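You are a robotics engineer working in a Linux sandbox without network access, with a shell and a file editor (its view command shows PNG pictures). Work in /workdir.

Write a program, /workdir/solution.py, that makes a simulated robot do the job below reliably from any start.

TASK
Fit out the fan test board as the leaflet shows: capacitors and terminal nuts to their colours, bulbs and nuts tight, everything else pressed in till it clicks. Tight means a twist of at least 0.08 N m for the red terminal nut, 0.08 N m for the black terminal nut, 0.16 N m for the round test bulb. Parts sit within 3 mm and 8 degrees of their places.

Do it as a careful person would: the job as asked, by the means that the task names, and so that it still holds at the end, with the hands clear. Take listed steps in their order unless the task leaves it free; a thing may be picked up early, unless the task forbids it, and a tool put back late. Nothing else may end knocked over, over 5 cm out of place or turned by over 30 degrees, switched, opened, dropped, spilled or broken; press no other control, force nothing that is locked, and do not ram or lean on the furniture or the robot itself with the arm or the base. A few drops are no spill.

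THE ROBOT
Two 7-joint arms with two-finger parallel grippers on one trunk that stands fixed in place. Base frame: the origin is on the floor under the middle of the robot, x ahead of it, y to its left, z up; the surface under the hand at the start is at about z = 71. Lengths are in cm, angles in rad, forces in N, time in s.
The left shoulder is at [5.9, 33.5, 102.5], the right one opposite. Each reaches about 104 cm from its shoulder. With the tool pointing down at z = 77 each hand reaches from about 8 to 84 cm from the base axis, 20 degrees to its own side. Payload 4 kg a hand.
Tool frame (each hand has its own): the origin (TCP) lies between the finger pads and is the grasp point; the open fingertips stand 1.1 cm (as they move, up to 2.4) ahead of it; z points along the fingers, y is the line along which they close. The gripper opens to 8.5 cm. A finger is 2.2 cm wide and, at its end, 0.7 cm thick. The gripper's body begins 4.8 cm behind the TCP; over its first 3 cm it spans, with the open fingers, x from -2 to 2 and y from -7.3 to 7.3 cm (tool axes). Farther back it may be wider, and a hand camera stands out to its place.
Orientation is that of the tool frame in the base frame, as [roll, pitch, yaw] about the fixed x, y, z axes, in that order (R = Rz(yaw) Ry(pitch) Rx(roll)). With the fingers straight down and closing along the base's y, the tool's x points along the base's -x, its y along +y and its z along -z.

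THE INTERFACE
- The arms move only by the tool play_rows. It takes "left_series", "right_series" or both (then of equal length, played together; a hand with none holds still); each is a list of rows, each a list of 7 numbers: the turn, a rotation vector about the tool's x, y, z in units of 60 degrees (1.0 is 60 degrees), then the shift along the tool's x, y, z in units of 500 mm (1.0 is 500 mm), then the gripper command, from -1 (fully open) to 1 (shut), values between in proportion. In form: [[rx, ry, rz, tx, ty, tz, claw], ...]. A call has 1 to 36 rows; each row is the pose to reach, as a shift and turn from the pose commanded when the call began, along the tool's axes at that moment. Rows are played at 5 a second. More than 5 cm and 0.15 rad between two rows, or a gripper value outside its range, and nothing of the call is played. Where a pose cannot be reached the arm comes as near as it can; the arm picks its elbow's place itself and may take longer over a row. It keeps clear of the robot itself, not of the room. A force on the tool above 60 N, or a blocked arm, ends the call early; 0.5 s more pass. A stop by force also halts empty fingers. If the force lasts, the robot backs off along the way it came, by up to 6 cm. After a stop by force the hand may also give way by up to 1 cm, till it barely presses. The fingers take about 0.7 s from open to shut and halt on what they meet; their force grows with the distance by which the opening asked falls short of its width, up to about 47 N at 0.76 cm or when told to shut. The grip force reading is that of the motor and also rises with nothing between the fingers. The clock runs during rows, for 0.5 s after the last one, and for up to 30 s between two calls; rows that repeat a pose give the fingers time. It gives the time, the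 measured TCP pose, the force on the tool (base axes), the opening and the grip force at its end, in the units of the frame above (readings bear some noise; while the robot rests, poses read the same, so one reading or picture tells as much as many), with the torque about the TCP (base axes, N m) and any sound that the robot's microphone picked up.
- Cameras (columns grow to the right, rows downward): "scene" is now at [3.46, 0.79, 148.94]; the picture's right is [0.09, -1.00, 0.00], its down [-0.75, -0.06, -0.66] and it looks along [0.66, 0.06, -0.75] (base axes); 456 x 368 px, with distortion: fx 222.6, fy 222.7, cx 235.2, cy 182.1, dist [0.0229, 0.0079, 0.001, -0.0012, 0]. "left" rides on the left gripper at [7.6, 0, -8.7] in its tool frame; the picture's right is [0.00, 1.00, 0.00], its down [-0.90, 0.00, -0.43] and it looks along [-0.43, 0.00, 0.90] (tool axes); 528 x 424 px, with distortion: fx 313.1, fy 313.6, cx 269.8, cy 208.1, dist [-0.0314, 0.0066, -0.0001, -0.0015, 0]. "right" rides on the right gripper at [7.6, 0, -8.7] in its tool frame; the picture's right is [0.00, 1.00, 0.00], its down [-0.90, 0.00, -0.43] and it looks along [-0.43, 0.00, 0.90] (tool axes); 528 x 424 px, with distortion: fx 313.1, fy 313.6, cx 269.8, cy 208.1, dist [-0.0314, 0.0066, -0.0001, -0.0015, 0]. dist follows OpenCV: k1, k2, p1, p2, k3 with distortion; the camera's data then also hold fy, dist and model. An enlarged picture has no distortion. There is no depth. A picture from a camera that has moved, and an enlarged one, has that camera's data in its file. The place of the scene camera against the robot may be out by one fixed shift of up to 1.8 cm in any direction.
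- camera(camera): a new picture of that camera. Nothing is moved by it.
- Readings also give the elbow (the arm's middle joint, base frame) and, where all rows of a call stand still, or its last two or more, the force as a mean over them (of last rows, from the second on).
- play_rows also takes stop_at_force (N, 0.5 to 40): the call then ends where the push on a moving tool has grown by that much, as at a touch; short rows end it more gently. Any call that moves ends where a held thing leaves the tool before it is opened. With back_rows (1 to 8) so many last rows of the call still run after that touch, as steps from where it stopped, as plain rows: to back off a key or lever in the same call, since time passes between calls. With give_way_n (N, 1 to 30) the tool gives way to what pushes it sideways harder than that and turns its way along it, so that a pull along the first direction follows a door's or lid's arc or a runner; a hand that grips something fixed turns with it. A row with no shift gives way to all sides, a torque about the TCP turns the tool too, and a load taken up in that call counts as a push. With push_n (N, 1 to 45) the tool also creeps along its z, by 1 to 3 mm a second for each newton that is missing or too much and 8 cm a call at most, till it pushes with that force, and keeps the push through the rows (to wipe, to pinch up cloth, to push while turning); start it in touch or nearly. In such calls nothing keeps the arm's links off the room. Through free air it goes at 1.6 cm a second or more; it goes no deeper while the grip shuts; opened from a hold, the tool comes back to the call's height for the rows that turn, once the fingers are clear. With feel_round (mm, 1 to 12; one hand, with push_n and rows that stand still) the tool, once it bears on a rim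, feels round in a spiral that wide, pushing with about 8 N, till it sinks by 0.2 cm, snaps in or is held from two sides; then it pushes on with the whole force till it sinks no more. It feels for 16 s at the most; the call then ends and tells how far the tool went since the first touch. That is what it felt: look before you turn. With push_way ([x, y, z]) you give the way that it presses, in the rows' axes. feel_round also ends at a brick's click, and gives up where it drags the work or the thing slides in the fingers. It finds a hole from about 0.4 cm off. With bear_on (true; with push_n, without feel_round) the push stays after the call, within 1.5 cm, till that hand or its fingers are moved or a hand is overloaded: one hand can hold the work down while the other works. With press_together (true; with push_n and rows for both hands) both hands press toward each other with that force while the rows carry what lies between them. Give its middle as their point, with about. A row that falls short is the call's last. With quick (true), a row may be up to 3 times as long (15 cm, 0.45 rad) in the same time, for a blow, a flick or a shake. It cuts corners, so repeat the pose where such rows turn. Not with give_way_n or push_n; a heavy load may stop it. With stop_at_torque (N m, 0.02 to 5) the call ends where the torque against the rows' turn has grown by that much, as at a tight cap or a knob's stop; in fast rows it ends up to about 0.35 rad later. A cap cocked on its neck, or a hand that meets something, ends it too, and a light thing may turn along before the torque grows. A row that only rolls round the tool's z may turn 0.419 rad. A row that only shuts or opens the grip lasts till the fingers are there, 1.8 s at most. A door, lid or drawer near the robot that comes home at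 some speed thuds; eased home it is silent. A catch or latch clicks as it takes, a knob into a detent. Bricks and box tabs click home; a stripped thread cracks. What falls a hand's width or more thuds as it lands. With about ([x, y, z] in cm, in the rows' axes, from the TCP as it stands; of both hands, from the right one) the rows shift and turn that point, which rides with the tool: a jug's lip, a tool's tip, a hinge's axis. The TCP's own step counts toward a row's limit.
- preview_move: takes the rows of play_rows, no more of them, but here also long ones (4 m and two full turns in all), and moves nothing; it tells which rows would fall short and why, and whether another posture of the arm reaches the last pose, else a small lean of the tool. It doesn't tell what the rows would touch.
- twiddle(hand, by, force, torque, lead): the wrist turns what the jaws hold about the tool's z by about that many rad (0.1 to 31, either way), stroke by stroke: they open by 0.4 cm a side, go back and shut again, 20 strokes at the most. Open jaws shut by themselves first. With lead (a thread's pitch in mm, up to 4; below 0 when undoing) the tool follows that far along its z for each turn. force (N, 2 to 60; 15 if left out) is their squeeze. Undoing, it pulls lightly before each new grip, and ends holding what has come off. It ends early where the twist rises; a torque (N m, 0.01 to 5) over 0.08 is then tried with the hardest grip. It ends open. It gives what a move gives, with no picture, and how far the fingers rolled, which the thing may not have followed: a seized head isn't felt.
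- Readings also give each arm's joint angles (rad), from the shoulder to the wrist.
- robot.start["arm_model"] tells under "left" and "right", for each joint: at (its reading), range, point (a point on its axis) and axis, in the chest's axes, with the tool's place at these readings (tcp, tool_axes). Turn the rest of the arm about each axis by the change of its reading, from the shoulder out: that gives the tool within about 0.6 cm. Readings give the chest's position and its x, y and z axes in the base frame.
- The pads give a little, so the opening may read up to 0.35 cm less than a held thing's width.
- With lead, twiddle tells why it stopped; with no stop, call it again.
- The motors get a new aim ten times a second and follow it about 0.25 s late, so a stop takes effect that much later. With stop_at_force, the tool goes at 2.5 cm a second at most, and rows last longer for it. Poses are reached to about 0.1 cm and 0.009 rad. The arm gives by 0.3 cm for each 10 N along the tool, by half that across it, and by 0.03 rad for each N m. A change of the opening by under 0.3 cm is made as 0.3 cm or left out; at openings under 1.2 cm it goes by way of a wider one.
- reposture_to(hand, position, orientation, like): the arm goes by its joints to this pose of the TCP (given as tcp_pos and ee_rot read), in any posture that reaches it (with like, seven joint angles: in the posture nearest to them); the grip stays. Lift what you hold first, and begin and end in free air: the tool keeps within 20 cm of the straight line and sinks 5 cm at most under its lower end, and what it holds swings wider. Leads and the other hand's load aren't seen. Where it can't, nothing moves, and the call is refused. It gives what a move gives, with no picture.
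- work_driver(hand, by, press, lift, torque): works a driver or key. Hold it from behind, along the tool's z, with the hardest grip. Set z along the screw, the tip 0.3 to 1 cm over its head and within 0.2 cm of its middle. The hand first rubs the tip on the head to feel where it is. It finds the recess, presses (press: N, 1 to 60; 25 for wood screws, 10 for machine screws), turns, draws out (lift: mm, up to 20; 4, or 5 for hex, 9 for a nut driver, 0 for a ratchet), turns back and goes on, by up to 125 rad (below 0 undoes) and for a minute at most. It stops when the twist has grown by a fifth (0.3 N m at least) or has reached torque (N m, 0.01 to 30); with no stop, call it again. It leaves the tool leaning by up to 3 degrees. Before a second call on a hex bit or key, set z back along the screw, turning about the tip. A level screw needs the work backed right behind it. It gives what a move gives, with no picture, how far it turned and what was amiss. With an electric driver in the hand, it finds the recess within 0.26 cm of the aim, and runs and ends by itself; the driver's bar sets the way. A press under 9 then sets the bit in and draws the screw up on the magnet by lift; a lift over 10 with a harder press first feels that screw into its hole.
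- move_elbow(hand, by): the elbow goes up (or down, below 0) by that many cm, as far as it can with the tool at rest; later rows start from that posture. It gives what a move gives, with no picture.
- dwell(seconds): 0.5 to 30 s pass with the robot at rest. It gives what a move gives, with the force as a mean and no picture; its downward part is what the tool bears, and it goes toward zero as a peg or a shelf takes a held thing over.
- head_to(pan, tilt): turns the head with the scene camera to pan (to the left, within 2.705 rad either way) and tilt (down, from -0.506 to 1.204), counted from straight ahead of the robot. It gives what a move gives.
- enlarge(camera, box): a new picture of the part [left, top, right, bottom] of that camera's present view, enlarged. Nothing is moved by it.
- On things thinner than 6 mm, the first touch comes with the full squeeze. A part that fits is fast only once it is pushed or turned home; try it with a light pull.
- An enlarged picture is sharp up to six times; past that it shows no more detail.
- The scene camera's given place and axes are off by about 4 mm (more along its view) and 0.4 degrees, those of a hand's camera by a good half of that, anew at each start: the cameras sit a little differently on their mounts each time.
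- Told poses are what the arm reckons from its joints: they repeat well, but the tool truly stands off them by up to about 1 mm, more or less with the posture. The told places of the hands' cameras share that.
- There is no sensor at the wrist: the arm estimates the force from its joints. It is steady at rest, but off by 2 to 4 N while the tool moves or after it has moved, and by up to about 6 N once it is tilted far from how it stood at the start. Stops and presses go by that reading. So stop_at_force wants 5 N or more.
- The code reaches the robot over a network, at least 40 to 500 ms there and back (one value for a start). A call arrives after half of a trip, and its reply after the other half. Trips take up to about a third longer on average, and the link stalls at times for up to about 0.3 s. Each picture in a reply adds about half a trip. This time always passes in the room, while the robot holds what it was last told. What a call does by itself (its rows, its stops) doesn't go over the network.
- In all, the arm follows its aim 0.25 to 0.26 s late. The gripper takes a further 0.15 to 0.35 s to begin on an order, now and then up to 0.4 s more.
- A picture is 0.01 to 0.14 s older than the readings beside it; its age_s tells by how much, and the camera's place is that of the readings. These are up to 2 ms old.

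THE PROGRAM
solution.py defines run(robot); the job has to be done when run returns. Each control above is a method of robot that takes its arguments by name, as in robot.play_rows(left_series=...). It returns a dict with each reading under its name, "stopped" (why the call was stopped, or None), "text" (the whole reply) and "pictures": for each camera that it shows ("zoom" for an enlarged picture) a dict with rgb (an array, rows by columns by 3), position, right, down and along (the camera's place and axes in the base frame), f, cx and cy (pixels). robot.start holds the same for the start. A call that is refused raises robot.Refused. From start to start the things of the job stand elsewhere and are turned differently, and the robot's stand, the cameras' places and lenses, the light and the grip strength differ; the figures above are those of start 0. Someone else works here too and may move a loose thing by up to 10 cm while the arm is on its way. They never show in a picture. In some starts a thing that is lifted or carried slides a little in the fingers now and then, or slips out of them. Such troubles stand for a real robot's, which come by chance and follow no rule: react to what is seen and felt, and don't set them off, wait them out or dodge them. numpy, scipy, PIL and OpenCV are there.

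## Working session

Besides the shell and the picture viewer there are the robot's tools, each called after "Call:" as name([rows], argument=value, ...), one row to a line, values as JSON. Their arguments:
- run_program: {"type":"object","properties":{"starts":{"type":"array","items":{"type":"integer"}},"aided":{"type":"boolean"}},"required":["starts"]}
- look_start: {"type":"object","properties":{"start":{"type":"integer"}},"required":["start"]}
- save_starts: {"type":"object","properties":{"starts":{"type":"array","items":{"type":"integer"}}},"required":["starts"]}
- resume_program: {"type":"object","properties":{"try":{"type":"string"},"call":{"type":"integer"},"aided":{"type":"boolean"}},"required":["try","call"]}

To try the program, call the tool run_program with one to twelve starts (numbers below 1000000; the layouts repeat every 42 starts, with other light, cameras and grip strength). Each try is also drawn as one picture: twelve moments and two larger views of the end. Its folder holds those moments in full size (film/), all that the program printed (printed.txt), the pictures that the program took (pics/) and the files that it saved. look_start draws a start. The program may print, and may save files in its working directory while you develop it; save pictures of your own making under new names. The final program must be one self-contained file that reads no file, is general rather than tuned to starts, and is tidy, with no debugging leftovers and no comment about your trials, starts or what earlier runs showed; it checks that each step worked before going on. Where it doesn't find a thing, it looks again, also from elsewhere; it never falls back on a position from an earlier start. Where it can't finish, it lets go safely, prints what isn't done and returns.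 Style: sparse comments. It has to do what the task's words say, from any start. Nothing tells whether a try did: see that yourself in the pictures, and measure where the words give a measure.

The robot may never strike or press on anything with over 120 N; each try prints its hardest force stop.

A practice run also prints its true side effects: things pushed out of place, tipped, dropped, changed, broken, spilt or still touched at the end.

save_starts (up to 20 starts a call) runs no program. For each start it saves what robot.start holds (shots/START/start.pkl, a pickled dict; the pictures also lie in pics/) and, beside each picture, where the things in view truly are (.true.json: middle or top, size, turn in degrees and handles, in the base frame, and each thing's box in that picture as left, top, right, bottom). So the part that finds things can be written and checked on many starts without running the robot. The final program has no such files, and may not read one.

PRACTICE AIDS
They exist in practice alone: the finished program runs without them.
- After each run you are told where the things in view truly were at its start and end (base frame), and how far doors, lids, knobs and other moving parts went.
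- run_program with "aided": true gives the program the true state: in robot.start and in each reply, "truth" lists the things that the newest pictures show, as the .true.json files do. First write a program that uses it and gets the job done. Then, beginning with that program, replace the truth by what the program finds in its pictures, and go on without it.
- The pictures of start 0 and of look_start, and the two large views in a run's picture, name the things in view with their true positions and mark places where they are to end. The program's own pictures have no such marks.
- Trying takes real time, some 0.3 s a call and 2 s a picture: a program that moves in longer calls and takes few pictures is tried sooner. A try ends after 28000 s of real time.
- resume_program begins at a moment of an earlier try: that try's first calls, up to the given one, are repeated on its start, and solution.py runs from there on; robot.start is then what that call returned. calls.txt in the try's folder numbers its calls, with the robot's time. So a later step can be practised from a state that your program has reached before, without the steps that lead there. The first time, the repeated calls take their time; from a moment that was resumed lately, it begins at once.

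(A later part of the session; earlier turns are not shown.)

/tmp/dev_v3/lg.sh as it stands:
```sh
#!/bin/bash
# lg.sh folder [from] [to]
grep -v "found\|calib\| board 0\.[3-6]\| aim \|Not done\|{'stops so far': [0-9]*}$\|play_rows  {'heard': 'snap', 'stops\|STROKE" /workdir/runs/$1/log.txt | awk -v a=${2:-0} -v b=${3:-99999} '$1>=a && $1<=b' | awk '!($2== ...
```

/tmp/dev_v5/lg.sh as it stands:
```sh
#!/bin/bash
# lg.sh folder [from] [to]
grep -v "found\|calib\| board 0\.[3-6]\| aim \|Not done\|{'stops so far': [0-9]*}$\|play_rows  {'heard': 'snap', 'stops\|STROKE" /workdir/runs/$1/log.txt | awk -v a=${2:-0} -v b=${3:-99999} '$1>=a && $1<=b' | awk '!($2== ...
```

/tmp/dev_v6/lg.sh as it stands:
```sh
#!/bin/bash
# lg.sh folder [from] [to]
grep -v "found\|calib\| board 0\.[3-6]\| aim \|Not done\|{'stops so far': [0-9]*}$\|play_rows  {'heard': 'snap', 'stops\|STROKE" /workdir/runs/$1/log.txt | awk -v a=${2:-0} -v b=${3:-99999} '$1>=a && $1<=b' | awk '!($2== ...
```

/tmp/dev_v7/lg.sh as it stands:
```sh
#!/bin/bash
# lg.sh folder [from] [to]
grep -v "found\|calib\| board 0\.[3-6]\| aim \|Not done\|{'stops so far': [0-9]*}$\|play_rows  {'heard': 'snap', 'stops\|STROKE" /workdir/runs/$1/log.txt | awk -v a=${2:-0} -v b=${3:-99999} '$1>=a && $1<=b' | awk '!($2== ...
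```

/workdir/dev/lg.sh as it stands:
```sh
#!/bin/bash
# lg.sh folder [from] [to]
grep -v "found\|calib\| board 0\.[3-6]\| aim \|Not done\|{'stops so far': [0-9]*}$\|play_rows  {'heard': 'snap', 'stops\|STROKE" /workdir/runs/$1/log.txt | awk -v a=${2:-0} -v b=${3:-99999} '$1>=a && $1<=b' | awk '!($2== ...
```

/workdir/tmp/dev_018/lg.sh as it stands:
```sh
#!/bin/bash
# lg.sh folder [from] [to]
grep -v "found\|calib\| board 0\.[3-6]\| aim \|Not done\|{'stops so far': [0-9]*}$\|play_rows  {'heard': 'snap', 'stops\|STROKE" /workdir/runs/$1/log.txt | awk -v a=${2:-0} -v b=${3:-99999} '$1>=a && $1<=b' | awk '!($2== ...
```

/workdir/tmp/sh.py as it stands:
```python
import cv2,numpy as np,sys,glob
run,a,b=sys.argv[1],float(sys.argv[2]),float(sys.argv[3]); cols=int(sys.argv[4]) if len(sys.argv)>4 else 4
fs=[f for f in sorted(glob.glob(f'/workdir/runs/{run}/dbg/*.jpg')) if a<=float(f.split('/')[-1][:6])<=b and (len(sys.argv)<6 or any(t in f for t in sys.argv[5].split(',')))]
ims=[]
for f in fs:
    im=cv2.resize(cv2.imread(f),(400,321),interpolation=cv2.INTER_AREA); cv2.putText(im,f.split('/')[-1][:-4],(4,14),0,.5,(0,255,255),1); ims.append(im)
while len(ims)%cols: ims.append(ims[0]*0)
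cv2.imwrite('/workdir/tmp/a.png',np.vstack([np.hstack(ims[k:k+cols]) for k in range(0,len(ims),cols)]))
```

View /workdir/runs/026_start68/film.png

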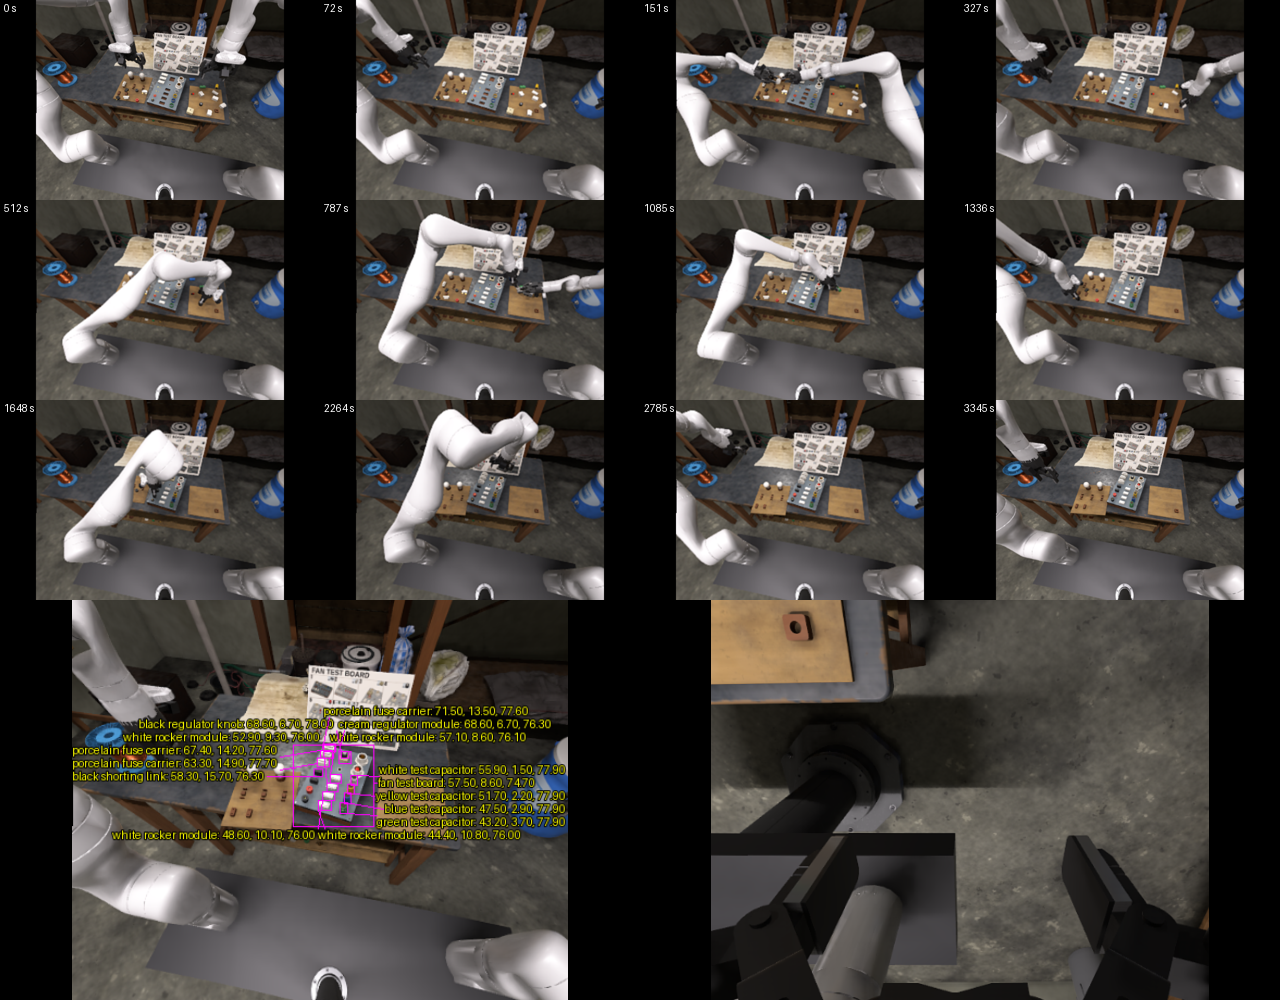

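```bash
cd /workdir && W=150 dev/lg.sh 026_start68 1850 2560 | head -90; python3 tmp/sh.py runs/026_start68 598 606 3
```

```text
 1853.0 ! left twiddle the twist at the wrist rose to the torque asked for {'fingers rolled': 0.0, 'strokes': 2}
 1853.0 SCREWED black nut 38.06 True
 1854.8 ===== 18 bulb at (7.2, 5.5) on the board cpu 117 real 2341
 1854.8 > pick left 0.8 w 4.5 ([66.9, 41.8, 77.6]), 'tilt', 13) 0.5
 1861.2 sees 0.59 [0.18 0.01]
 1870.4 > insert left 0.6 w 4.5 ([61.7, 0.3, 82.3]), 'tilt', 15) 0.5
 1882.5 TOUCH bulb -0.05 of 2.15 [0.09 0.03]
 1899.7 ! left play_rows {'the left tool went since the first touch': [0.06, 0.03, -0.65]}
 1901.9 FELT -0.72 [0.16 0.04]
 1904.1 in hand 0.35 failed knocked [0.15 0.21] [-14.9 -15.1 -3.2] [ 0.21 -0.33 -0.57] [11.4 10. -2.9] SLID
 1904.1 > insert left 1.5 w 4.5 ([61.6, 0.5, 81.8]), 'tilt', 27) 0.5
 1914.5 TOUCH bulb 0.31 of 2.15 [-0.05 -0.04]
 1931.7 ! left play_rows {'the left tool went since the first touch': [0.3, -0.03, 0.05]}
 1934.0 FELT 0.28 [0.31 0.03]
 1940.5 TOUCH bulb 0.29 of 2.15 [-0.02 0.03]
 1957.8 ! left play_rows {'the left tool went since the first touch': [0.01, -0.03, 0.03]}
 1960.0 FELT 0.31 [-0.02 0.07]
 1966.7 TOUCH bulb 0.28 of 2.15 [ 0.06 -0.08]
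 1983.9 ! left play_rows {'the left tool went since the first touch': [0.46, 0.3, 0.04]}
 1986.1 FELT 0.38 [0.36 0.28]
 1987.1 SETBACK the bulb does not go in
 1987.9 > insert left 1.7 w 4.5 ([61.7, 0.6, 81.8]), 'tilt', 28) 0.5
 1996.8 TOUCH bulb 0.28 of 2.15 [0.01 0.05]
 2014.0 ! left play_rows {'the left tool went since the first touch': [-0.1, 0.13, -0.04]}
 2016.2 FELT 0.26 [-0.15 0.1 ]
 2022.7 TOUCH bulb 0.31 of 2.15 [ 0.06 -0.01]
 2039.9 ! left play_rows {'the left tool went since the first touch': [-0.13, 0.04, 0.02]}
 2042.1 FELT 0.37 [-0.18 -0.05]
 2048.5 TOUCH bulb 0.29 of 2.15 [ 0.03 -0.03]
 2065.8 ! left play_rows {'the left tool went since the first touch': [0.28, 0.58, 0.05]}
 2068.0 FELT 0.22 [0.26 0.59]
 2069.0 SETBACK the bulb does not go in
 2069.8 > set down left 0.9 w 4.5 ([66.9, 42.1, 77. ]), 'tilt', 32) 0.5
 2096.1 board moved [ 0.03 -0.14 -0. ] [ 0. 0. -99.4]
 2096.1 inspect [66.94 42.05 71. ] missing ['lens', 'bulb', 'bulb']
 2107.1 inspect [67.55 28.05 71. ] missing ['lens', 'bulb', 'bulb']
 2118.2 inspect [67.55 47.05 71. ] missing ['lens', 'bulb']
 2118.2 ways [(7.1, 'bulb'), (9.6, 'bulb')]
 2118.2 > pick left 7.1 w 4.5 ([81.1, 58.4, 74.7]), 'tilt', 32) 0.5
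 2124.0 sees 0.13 [0.37 0.03]
 2124.0 SETBACK the bulb is not where it was
 2133.3 inspect [81.5 60.18 71. ] missing ['lens', 'bulb', 'bulb']
 2144.6 inspect [67.55 47.05 71. ] missing ['lens', 'bulb']
 2144.6 ways [(7.0, 'bulb'), (9.6, 'bulb')]
 2144.6 > pick left 7.0 w 4.5 ([81.2, 58.6, 74.8]), 'tilt', 33) 0.5
 2150.2 sees 0.14 [0.37 0. ]
 2150.2 ways [(7.0, 'bulb'), (9.7, 'bulb')]
 2150.2 > pick left 7.0 w 4.5 ([81.5, 58.7, 74.8]), 'tilt', 33) 0.5
 2151.9 sees 0.14 [0.08 0.01]
 2158.2 BAD WIDTH 3.91 4.5
 2160.8 SETBACK the fingers missed the bulb
 2169.5 inspect [81.9 60.46 71. ] missing ['lens', 'bulb', 'bulb']
 2180.4 inspect [67.55 47.05 71. ] missing ['lens', 'bulb']
 2180.4 ways [(8.2, 'bulb'), (9.9, 'bulb')]
 2180.4 > pick left 8.2 w 4.5 ([80.9, 59. , 74.7]), 'tilt', 33) 0.5
 2186.0 sees 0.13 [0.42 0.01]
 2186.0 ways [(8.2, 'bulb'), (9.9, 'bulb')]
 2186.0 > pick left 8.2 w 4.5 ([81.3, 59. , 74.7]), 'tilt', 33) 0.5
 2187.7 sees 0.13 [0.04 0.01]
 2194.3 BAD WIDTH 3.91 4.5
 2196.7 SETBACK the fingers missed the bulb
 2205.6 inspect [81.91 60.3 71. ] missing ['lens', 'bulb', 'bulb']
 2216.8 inspect [67.55 47.05 71. ] missing ['lens', 'bulb', 'bulb']
 2229.0 inspect [49.55 47.05 71. ] missing ['lens', 'bulb', 'bulb']
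 2240.4 inspect [67.55 28.05 71. ] missing ['lens', 'bulb', 'bulb']
 2256.0 inspect [49.55 28.05 71. ] missing ['lens', 'bulb', 'bulb']
 2267.3 board moved [-0.09 0.02 0.03] [ -0. -0. -99.4]
 2267.3 inspect [67.55 9.05 71. ] missing ['lens', 'bulb', 'bulb']
 2280.0 inspect [49.55 9.05 71. ] missing ['lens', 'bulb']
 2280.0 > pick right 5.0 w 2.6 ([63.3, 3.7, 78.4]), 'tilt', 0) 0.5
 2291.2 sees 0.08 [0.37 0.04]
 2291.2 SETBACK the bulb is not where it was
 2305.8 inspect [60.68 1.87 71. ] missing ['lens', 'bulb', 'bulb']
 2316.1 inspect [67.55 9.05 71. ] missing ['lens', 'bulb', 'bulb']
 2328.5 inspect [49.55 9.05 71. ] missing ['lens', 'bulb', 'bulb']
 2344.3 inspect [67.55 -9.95 71. ] missing ['lens', 'bulb', 'bulb']
 2356.7 inspect [49.55 -9.95 71. ] missing ['lens', 'bulb', 'bulb']
 2371.4 inspect [67.55 28.05 71. ] missing ['lens', 'bulb', 'bulb']
 2386.9 inspect [49.55 28.05 71. ] missing ['lens', 'bulb', 'bulb']
 2400.4 inspect [ 67.55 -28.95 71. ] missing ['lens', 'bulb', 'bulb']
 2414.5 board moved [ 0.05 0.01 -0. ] [ 0. 0. -99.6]
 2414.5 inspect [ 49.55 -28.95 71. ] missing ['lens', 'bulb', 'bulb']
 2427.6 board moved [-0.03 0.03 -0. ] [ 0. -0. -99.1]
 2427.6 inspect [67.55 47.05 71. ] missing ['lens', 'bulb']
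 2427.6 ways [(8.4, 'bulb'), (9.9, 'bulb')]
 2427.6 > pick left 8.4 w 2.6 ([79.9, 61.7, 74.4]), 'tilt', 30) 0.3
 2434.3 sees 0.11 [0.12 0.07]
 2441.4 BAD WIDTH 0.0 2.6
 2444.3 SETBACK the fingers missed the bulb
 2454.9 inspect [81.59 60.04 71. ] missing ['lens', 'bulb', 'bulb']Traceback (most recent call last):
  File "/workdir/tmp/sh.py", line 8, in <module>
    cv2.imwrite('/workdir/tmp/a.png',np.vstack([np.hstack(ims[k:k+cols]) for k in range(0,len(ims),cols)]))
                                     ~~~~~~~~~^^^^^^^^^^^^^^^^^^^^^^^^^^^^^^^^^^^^^^^^^^^^^^^^^^^^^^^^^^^^
    return _nx.concatenate(arrs, 0, dtype=dtype, casting=casting)
           ~~~~~~~~~~~~~~~^^^^^^^^^^^^^^^^^^^^^^^^^^^^^^^^^^^^^^^
ValueError: need at least one array to concatenate
```

View /workdir/tmp/a.png

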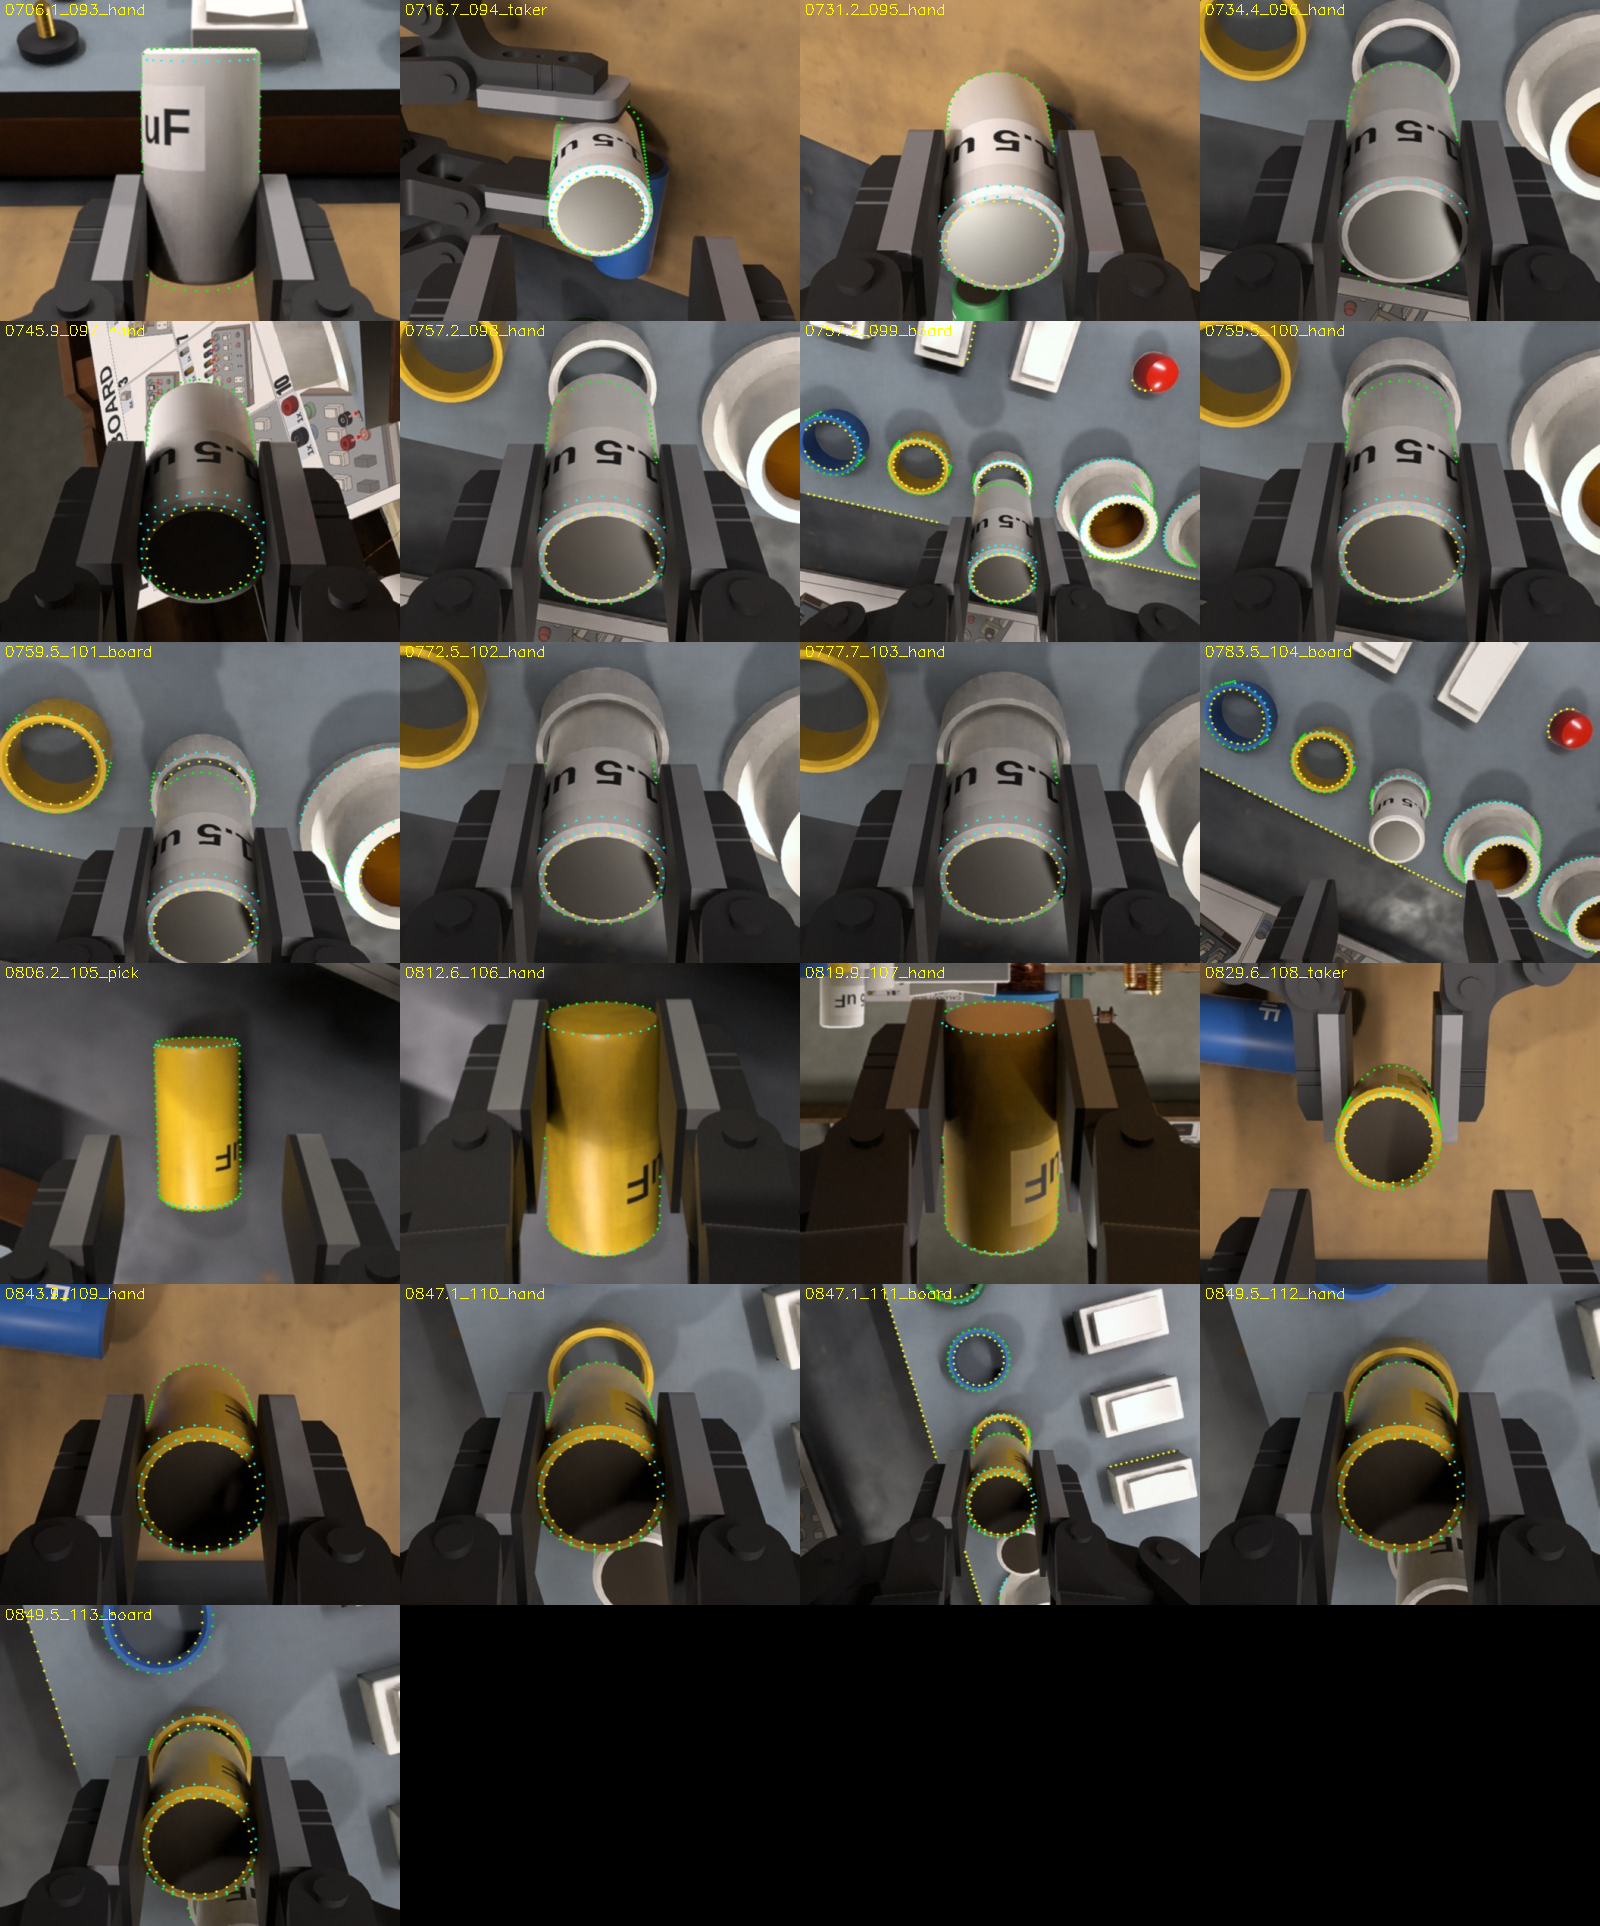

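```bash
cd /workdir && cat tmp/sh.py; rm tmp/a.png; cat > tmp/pick.py <<'E'
import sys,glob,cv2,numpy as np
run,cols=sys.argv[1],int(sys.argv[2]); ims=[]
for t in sys.argv[3:]:
    for f in sorted(glob.glob(f'/workdir/runs/{run}/dbg/{t}*.jpg')):
        im=cv2.resize(cv2.imread(f),(480,385)); cv2.putText(im,f.split('/')[-1][:-4],(3,14),0,0.5,(0,255,255)); ims.append(im)
while len(ims)%cols: ims.append(0*ims[0])
cv2.imwrite('/workdir/tmp/a.png',np.vstack([np.hstack(ims[k:k+cols]) for k in range(0,len(ims),cols)]))
E
python3 tmp/pick.py 026_start68 3 0598.3_081 0598.3_083 0605.0 2096.1 2124.0 2291.2
```

```text
import cv2,numpy as np,sys,glob
run,a,b=sys.argv[1],float(sys.argv[2]),float(sys.argv[3]); cols=int(sys.argv[4]) if len(sys.argv)>4 else 4
fs=[f for f in sorted(glob.glob(f'/workdir/runs/{run}/dbg/*.jpg')) if a<=float(f.split('/')[-1][:6])<=b and (len(sys.argv)<6 or any(t in f for t in sys.argv[5].split(',')))]
ims=[]
for f in fs:
    im=cv2.resize(cv2.imread(f),(400,321),interpolation=cv2.INTER_AREA); cv2.putText(im,f.split('/')[-1][:-4],(4,14),0,.5,(0,255,255),1); ims.append(im)
while len(ims)%cols: ims.append(ims[0]*0)
cv2.imwrite('/workdir/tmp/a.png',np.vstack([np.hstack(ims[k:k+cols]) for k in range(0,len(ims),cols)]))
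```

View /workdir/tmp/a.png

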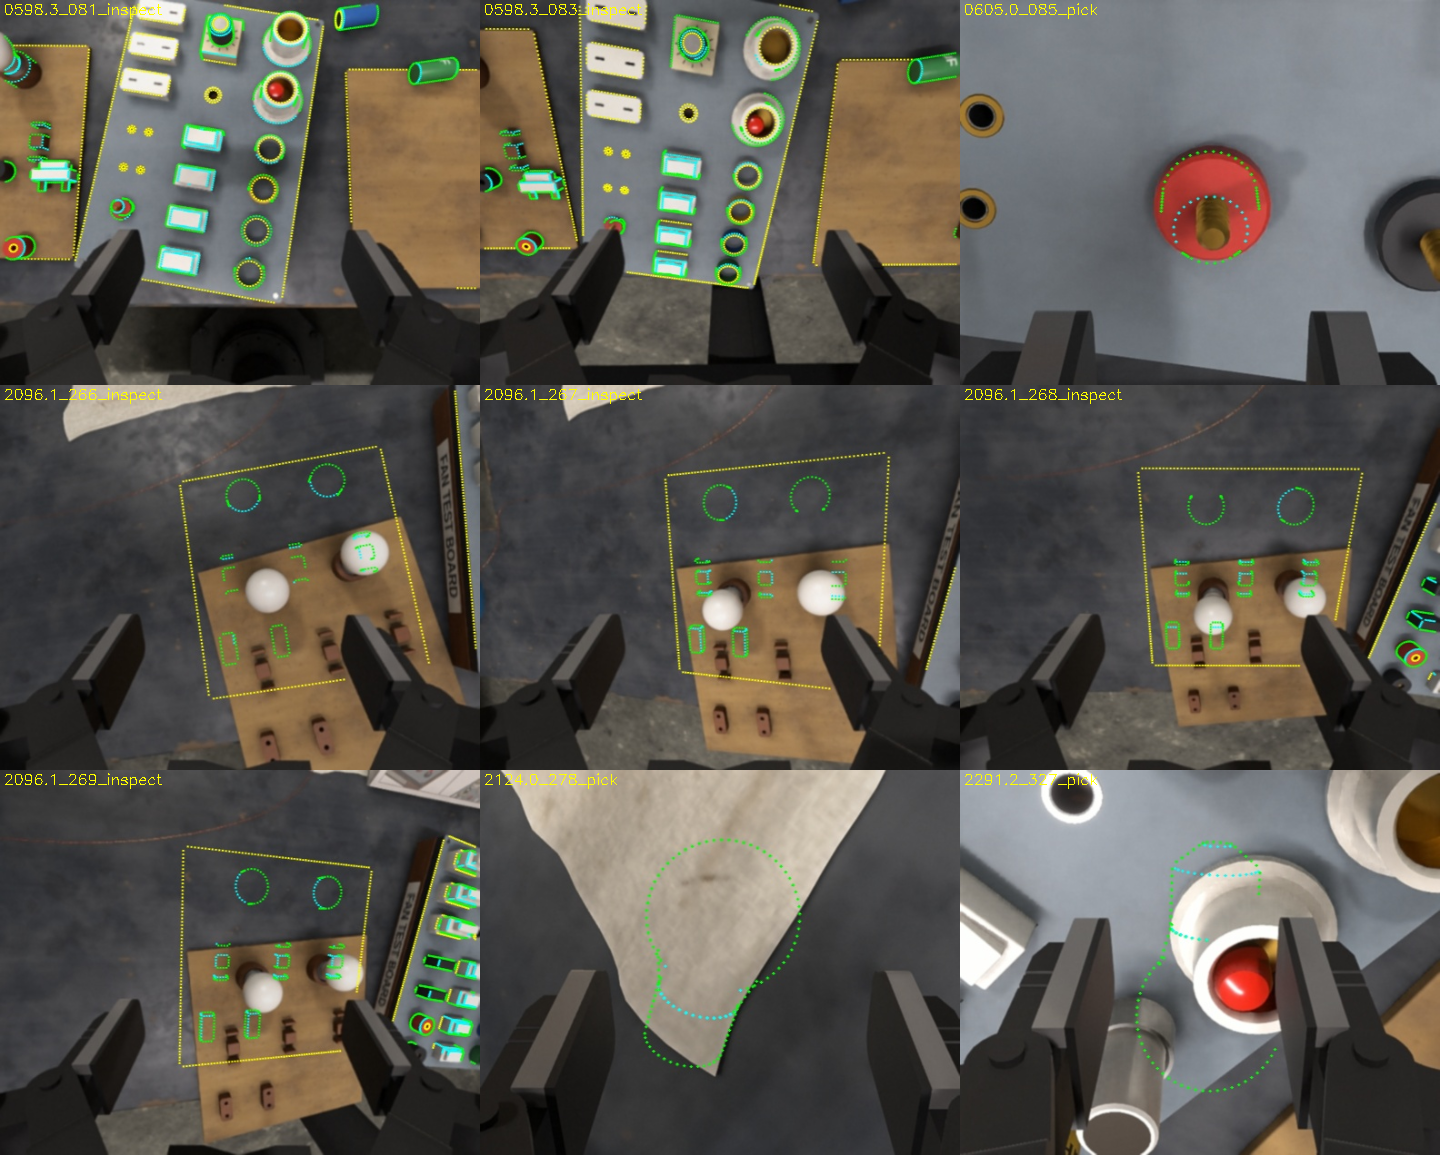

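```bash
cd /workdir && awk '$1>=2066 && $1<=2097' runs/026_start68/mycalls.txt | cut -c1-260; awk '$1>=2066 && $1<=2097' runs/026_start68/log.txt | cut -c1-200; ls runs/026_start68/film; python3 tmp/pick.py 026_start68 3 1861.2 206 207 208
```

```text
 2068.0 play_rows {'left_series': 8, 'push_n': 3, 'push_way': [0.49, -0.2, 0.85], 'give_way_n': 3} p [61.98, 1.18, 84.01] F [-2.1, -1.0, 0.8] M [0.0, -0.19, -0.17] w 4.11 17.4 q [0.714, 1.068, -0.138, 0.922, 0.681, 1.353, 1.55]  
 2069.0 play_rows {'left_series': 2} p [62.01, 1.22, 84.57] F [-1.6, 0.0, 1.7] M [-0.13, -0.02, -0.19] w 4.11 17.3 q [0.712, 1.061, -0.14, 0.918, 0.681, 1.36, 1.555]  
 2069.8 play_rows {'left_series': 1} p [62.01, 1.22, 84.52] F [-1.3, -0.3, 1.7] M [-0.1, 0.02, -0.16] w 4.11 17.6 q [0.714, 1.061, -0.14, 0.918, 0.681, 1.36, 1.555]  
 2077.5 play_rows {'left_series': 35} p [66.84, 42.12, 79.68] F [-2.5, 3.3, -0.8] M [-0.33, -0.06, -0.26] w 4.11 17.1 q [-0.351, 0.991, 0.138, 1.255, -0.782, 1.082, -0.656]  
 2080.1 play_rows {'left_series': 5, 'stop_at_force': 8} p [66.96, 42.04, 77.47] F [-3.8, 2.1, -0.2] M [-0.31, -0.5, 0.01] w 4.11 17.7 q [-0.372, 1.051, 0.119, 1.218, -0.794, 1.096, -0.634]  
 2082.4 play_rows {'left_series': 9, 'stop_at_force': 6} p [66.97, 42.06, 77.03] F [-2.9, 2.0, 1.1] M [-0.13, -0.43, -0.04] w 4.11 17.9 q [-0.374, 1.059, 0.117, 1.216, -0.796, 1.091, -0.63] stopped in row 9 (left hand): the force on the tool changed by as much
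 2083.6 play_rows {'left_series': 1} p [66.96, 42.07, 77.0] F [-3.1, 1.7, -0.3] M [-0.22, -0.52, -0.04] w 5.13 0.0 q [-0.379, 1.063, 0.113, 1.215, -0.798, 1.096, -0.627]  
 2085.1 play_rows {'left_series': 4} p [66.48, 42.1, 79.15] F [-2.7, 2.8, -0.3] M [-0.31, -0.24, -0.19] w 5.13 0.0 q [-0.379, 1.018, 0.119, 1.234, -0.789, 1.117, -0.639]  
 2090.1 play_rows {'left_series': 19} p [52.23, 42.99, 94.81] F [-2.0, 1.9, -0.5] M [-0.3, -0.04, -0.22] w 8.53 0.0 q [-0.651, 0.258, -0.349, 2.114, -0.431, 0.295, 0.899]  
 2092.4 play_rows {'left_series': 7} p [59.39, 35.32, 96.08] F [-0.7, 1.5, 1.4] M [-0.18, 0.31, -0.19] w 8.53 0.0 q [0.34, 0.445, 0.321, 1.667, 0.194, 0.785, -0.098]  
 2094.2 play_rows {'left_series': 5} p [64.25, 42.26, 96.71] F [-1.7, 2.5, 1.3] M [-0.34, -0.08, -0.05] w 8.53 0.2 q [-0.08, 0.66, 0.175, 1.18, -0.138, 1.222, 0.258]  
 2096.1 play_rows {'left_series': 5} p [59.27, 49.12, 96.17] F [-2.3, 1.5, 0.9] M [-0.02, -0.24, -0.09] w 8.53 0.1 q [-0.476, 0.557, 0.033, 1.454, -0.449, 1.049, 0.627]  
 2068.0   FELT 0.22 [0.26 0.59]
 2069.0 SETBACK the bulb does not go in
 2069.8  > set down left 0.9 w 4.5 (array([66.9, 42.1, 77. ]), 'tilt', 32) 0.5
 2077.5   in hand 0.23 failed failed [0.25 0.25] [  3.5 -15.4   5.9] [ 0.08 -0.01 -0.1 ] [0.1 2.  0. ] 
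 2096.1   board moved [ 0.03 -0.14 -0.  ] [  0.    0.  -99.4]
 2096.1 inspect [66.94 42.05 71.  ] missing ['lens', 'bulb', 'bulb']
00_0s.png
01_72s.png
02_151s.png
03_327s.png
04_512s.png
05_787s.png
06_1085s.png
07_1336s.png
08_1648s.png
09_2264s.png
10_2785s.png
11_3345s.png
```

View /workdir/tmp/a.png

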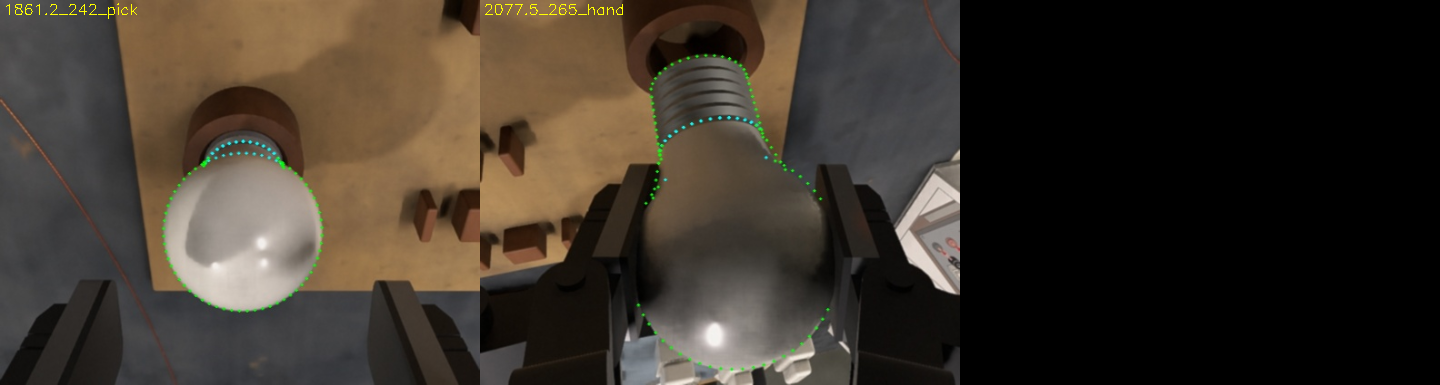

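```bash
cd /workdir && W=150 dev/lg.sh 026_start70 1060 1290 | head -60;  W=150 dev/lg.sh 026_start70 2690 2812 | head -40; python3 tmp/pick.py 026_start70 3 115 1261 1260 1259 271 270 2>&1 | tail -1; ls runs/026_start70/dbg | awk -F_ '($1>1100 && $1<1290) || $1>2690' | grep jpg | tr '\n' ' '
```

```text
 1067.2 TOUCH link -1.06 of 1.05 [0.01 0.01]
 1069.4 PUSHED link [-0.03 0. -0.12] 0.54 True [-2.6 -1.8 25.8]
 1074.6 ===== 15 link at (-7.2, -4.7) on the board cpu 78 real 1356
 1074.6 ways [(12.1, 'link'), (inf, 'link'), (9.4, 'black nut')]
 1074.6 > shift right 0.9 w 2.44 ([38.7, 24.8, 74.7]), 'tilt', 1) 0.5
 1079.7 sees 0.58 [0.11 0.01]
 1087.2 > set down right 0.5 w 2.44 ([40.5, 13. , 74.5]), 'tilt', 0) 0.5
 1097.2 ways [(7.0, 'link'), (12.8, 'link')]
 1097.2 > pick right 7.0 w 3.5 ([37. , 29.1, 74.3]), 'tilt', 3) 0.5
 1099.9 sees 0.52 [0.05 0.02]
 1107.5 > hand over left 3.0 w 3.2 0.5
 1123.4 taker sees 0.23 [0.08 0.01 0.04]
 1138.2 > insert left 0.4 w 3.2 ([ 48.3, -15.7, 78.3]), 'tilt', 0) 0.5
 1140.3 ! left play_rows stopped in row 6 (left hand): the held thing left the tool; the commanded pose is now the measured one 
 1140.3 SETBACK the link slipped
 1159.8 inspect [ 51.17 -31.63 71. ] missing []
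 1159.8 ways [(inf, 'link'), (inf, 'link')]
 1159.8 > nudge right [ 48.9 -28.77 75.24] [1.2 0. 0. ]
 1186.3 inspect [ 53.35 -28.17 71. ] missing []
 1186.3 ways [(inf, 'link'), (inf, 'link')]
 1186.3 RELAXED 2 inf
 1186.3 SETBACK there is no way to take the link
 1200.9 inspect [ 52.59 -28.1 71. ] missing []
 1200.9 ways [(inf, 'link'), (inf, 'link')]
 1200.9 > nudge right [ 49.3 -28.68 75.2 ] [1.2 0. 0. ]
 1226.5 inspect [ 53.75 -28.08 71. ] missing []
 1226.5 ways [(inf, 'link'), (inf, 'link')]
 1226.5 > nudge right [ 49.51 -28.66 75.19] [1.2 0. 0. ]
 1254.5 inspect [ 54.21 -28.06 71. ] missing []
 1254.5 ways [(inf, 'link'), (inf, 'link')]
 1254.5 RELAXED 5 10.11
 1254.5 > shift right 10.1 w 3.5 ([ 53. , -28.6, 74.3]), 'tilt', 5) 0.5
 1261.2 sees 0.57 [0.05 0.01]
 1266.2 SETBACK the fingers missed the link
 1277.0 inspect [ 53.05 -28.05 71. ] missing []
 1277.0 ways [(inf, 'link'), (inf, 'link')]
 1277.0 > nudge right [ 49.8 -28.67 75.11] [1.2 0. 0. ]
 2703.3 inspect [ 62.82 -28.02 71. ] missing []
 2703.3 ways [(inf, 'link'), (inf, 'link')]
 2703.3 RELAXED 38 11.49
 2703.3 > shift right 11.5 w 3.5 ([ 61.6, -28.5, 74.2]), 'tilt', 4) 0.5
 2710.9 sees 0.46 [0.04 0.02]
 2719.8 in hand 0.01 new new [-99. -0.6] [-0.61 0. -0.01] [ 0. 0.3 -0. ] SLID
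 2722.5 > set down right 5.8 w 3.5 ([ 59.5, -34. , 74.3]), 'tilt', 15) 0.5
 2728.0 in hand 0.43 None slid [-0.06 0.06] [-3. 10.7] [ 0.18 -0.08 0.47] [-0.1 0.3 -0.2] SLID
 2735.0 > pick right 4.1 w 1.4 ([ 60.2, -33.7, 74.7]), 'tilt', 0) 0.5
 2741.1 sees 0.52 [0.16 0.03]
 2749.3 > hand over left 3.7 w 1.4 0.5
 2767.9 taker sees 0.57 [-0.13 0.16 -0.06]
 2781.4 > insert left 1.0 w 1.4 ([ 48.2, -15.7, 79.6]), 'tilt', 0) 0.5
 2798.4 TOUCH link -0.83 of 1.05 [ 0.09 -0. ]
 2800.6 PUSHED link [ 0.19 -0.02 0.08] 0.16 True [-2.9 0.5 24.9]
 2805.8 ===== 20 None cpu 209 real 3349
 2811.3 END cpu 209 real 3353
1105.8_155_hand.jpg 1114.4_156_hand.jpg 1123.4_157_taker.jpg 1138.2_158_hand.jpg 1159.8_159_inspect.jpg 1159.8_160_inspect.jpg 1159.8_161_inspect.jpg 1159.8_162_inspect.jpg 1186.3_163_inspect.jpg 1186.3_164_inspect.jpg 1186.3_165_inspect.jpg 1186.3_166_inspect.jpg 1200.9_167_inspect.jpg 1200.9_168_inspect.jpg 1200.9_169_inspect.jpg 1200.9_170_inspect.jpg 1226.5_171_inspect.jpg 1226.5_172_inspect.jpg 1226.5_173_inspect.jpg 1226.5_174_inspect.jpg 1254.5_175_inspect.jpg 1254.5_176_inspect.jpg 1254.5_177_inspect.jpg 1254.5_178_inspect.jpg 1261.2_179_pick.jpg 1277.0_180_inspect.jpg 1277.0_181_inspect.jpg 1277.0_182_inspect.jpg 1277.0_183_inspect.jpg 2703.3_337_inspect.jpg 2703.3_338_inspect.jpg 2703.3_339_inspect.jpg 2703.3_340_inspect.jpg 2710.9_341_pick.jpg 2719.8_342_hand.jpg 2728.0_343_hand.jpg 2741.1_344_pick.jpg 2747.5_345_hand.jpg 2754.2_346_hand.jpg 2767.9_347_taker.jpg 2781.4_348_hand.jpg 2791.4_349_hand.jpg 2791.4_350_board.jpg 2793.2_351_hand.jpg 2793.2_352_board.jpg 
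```

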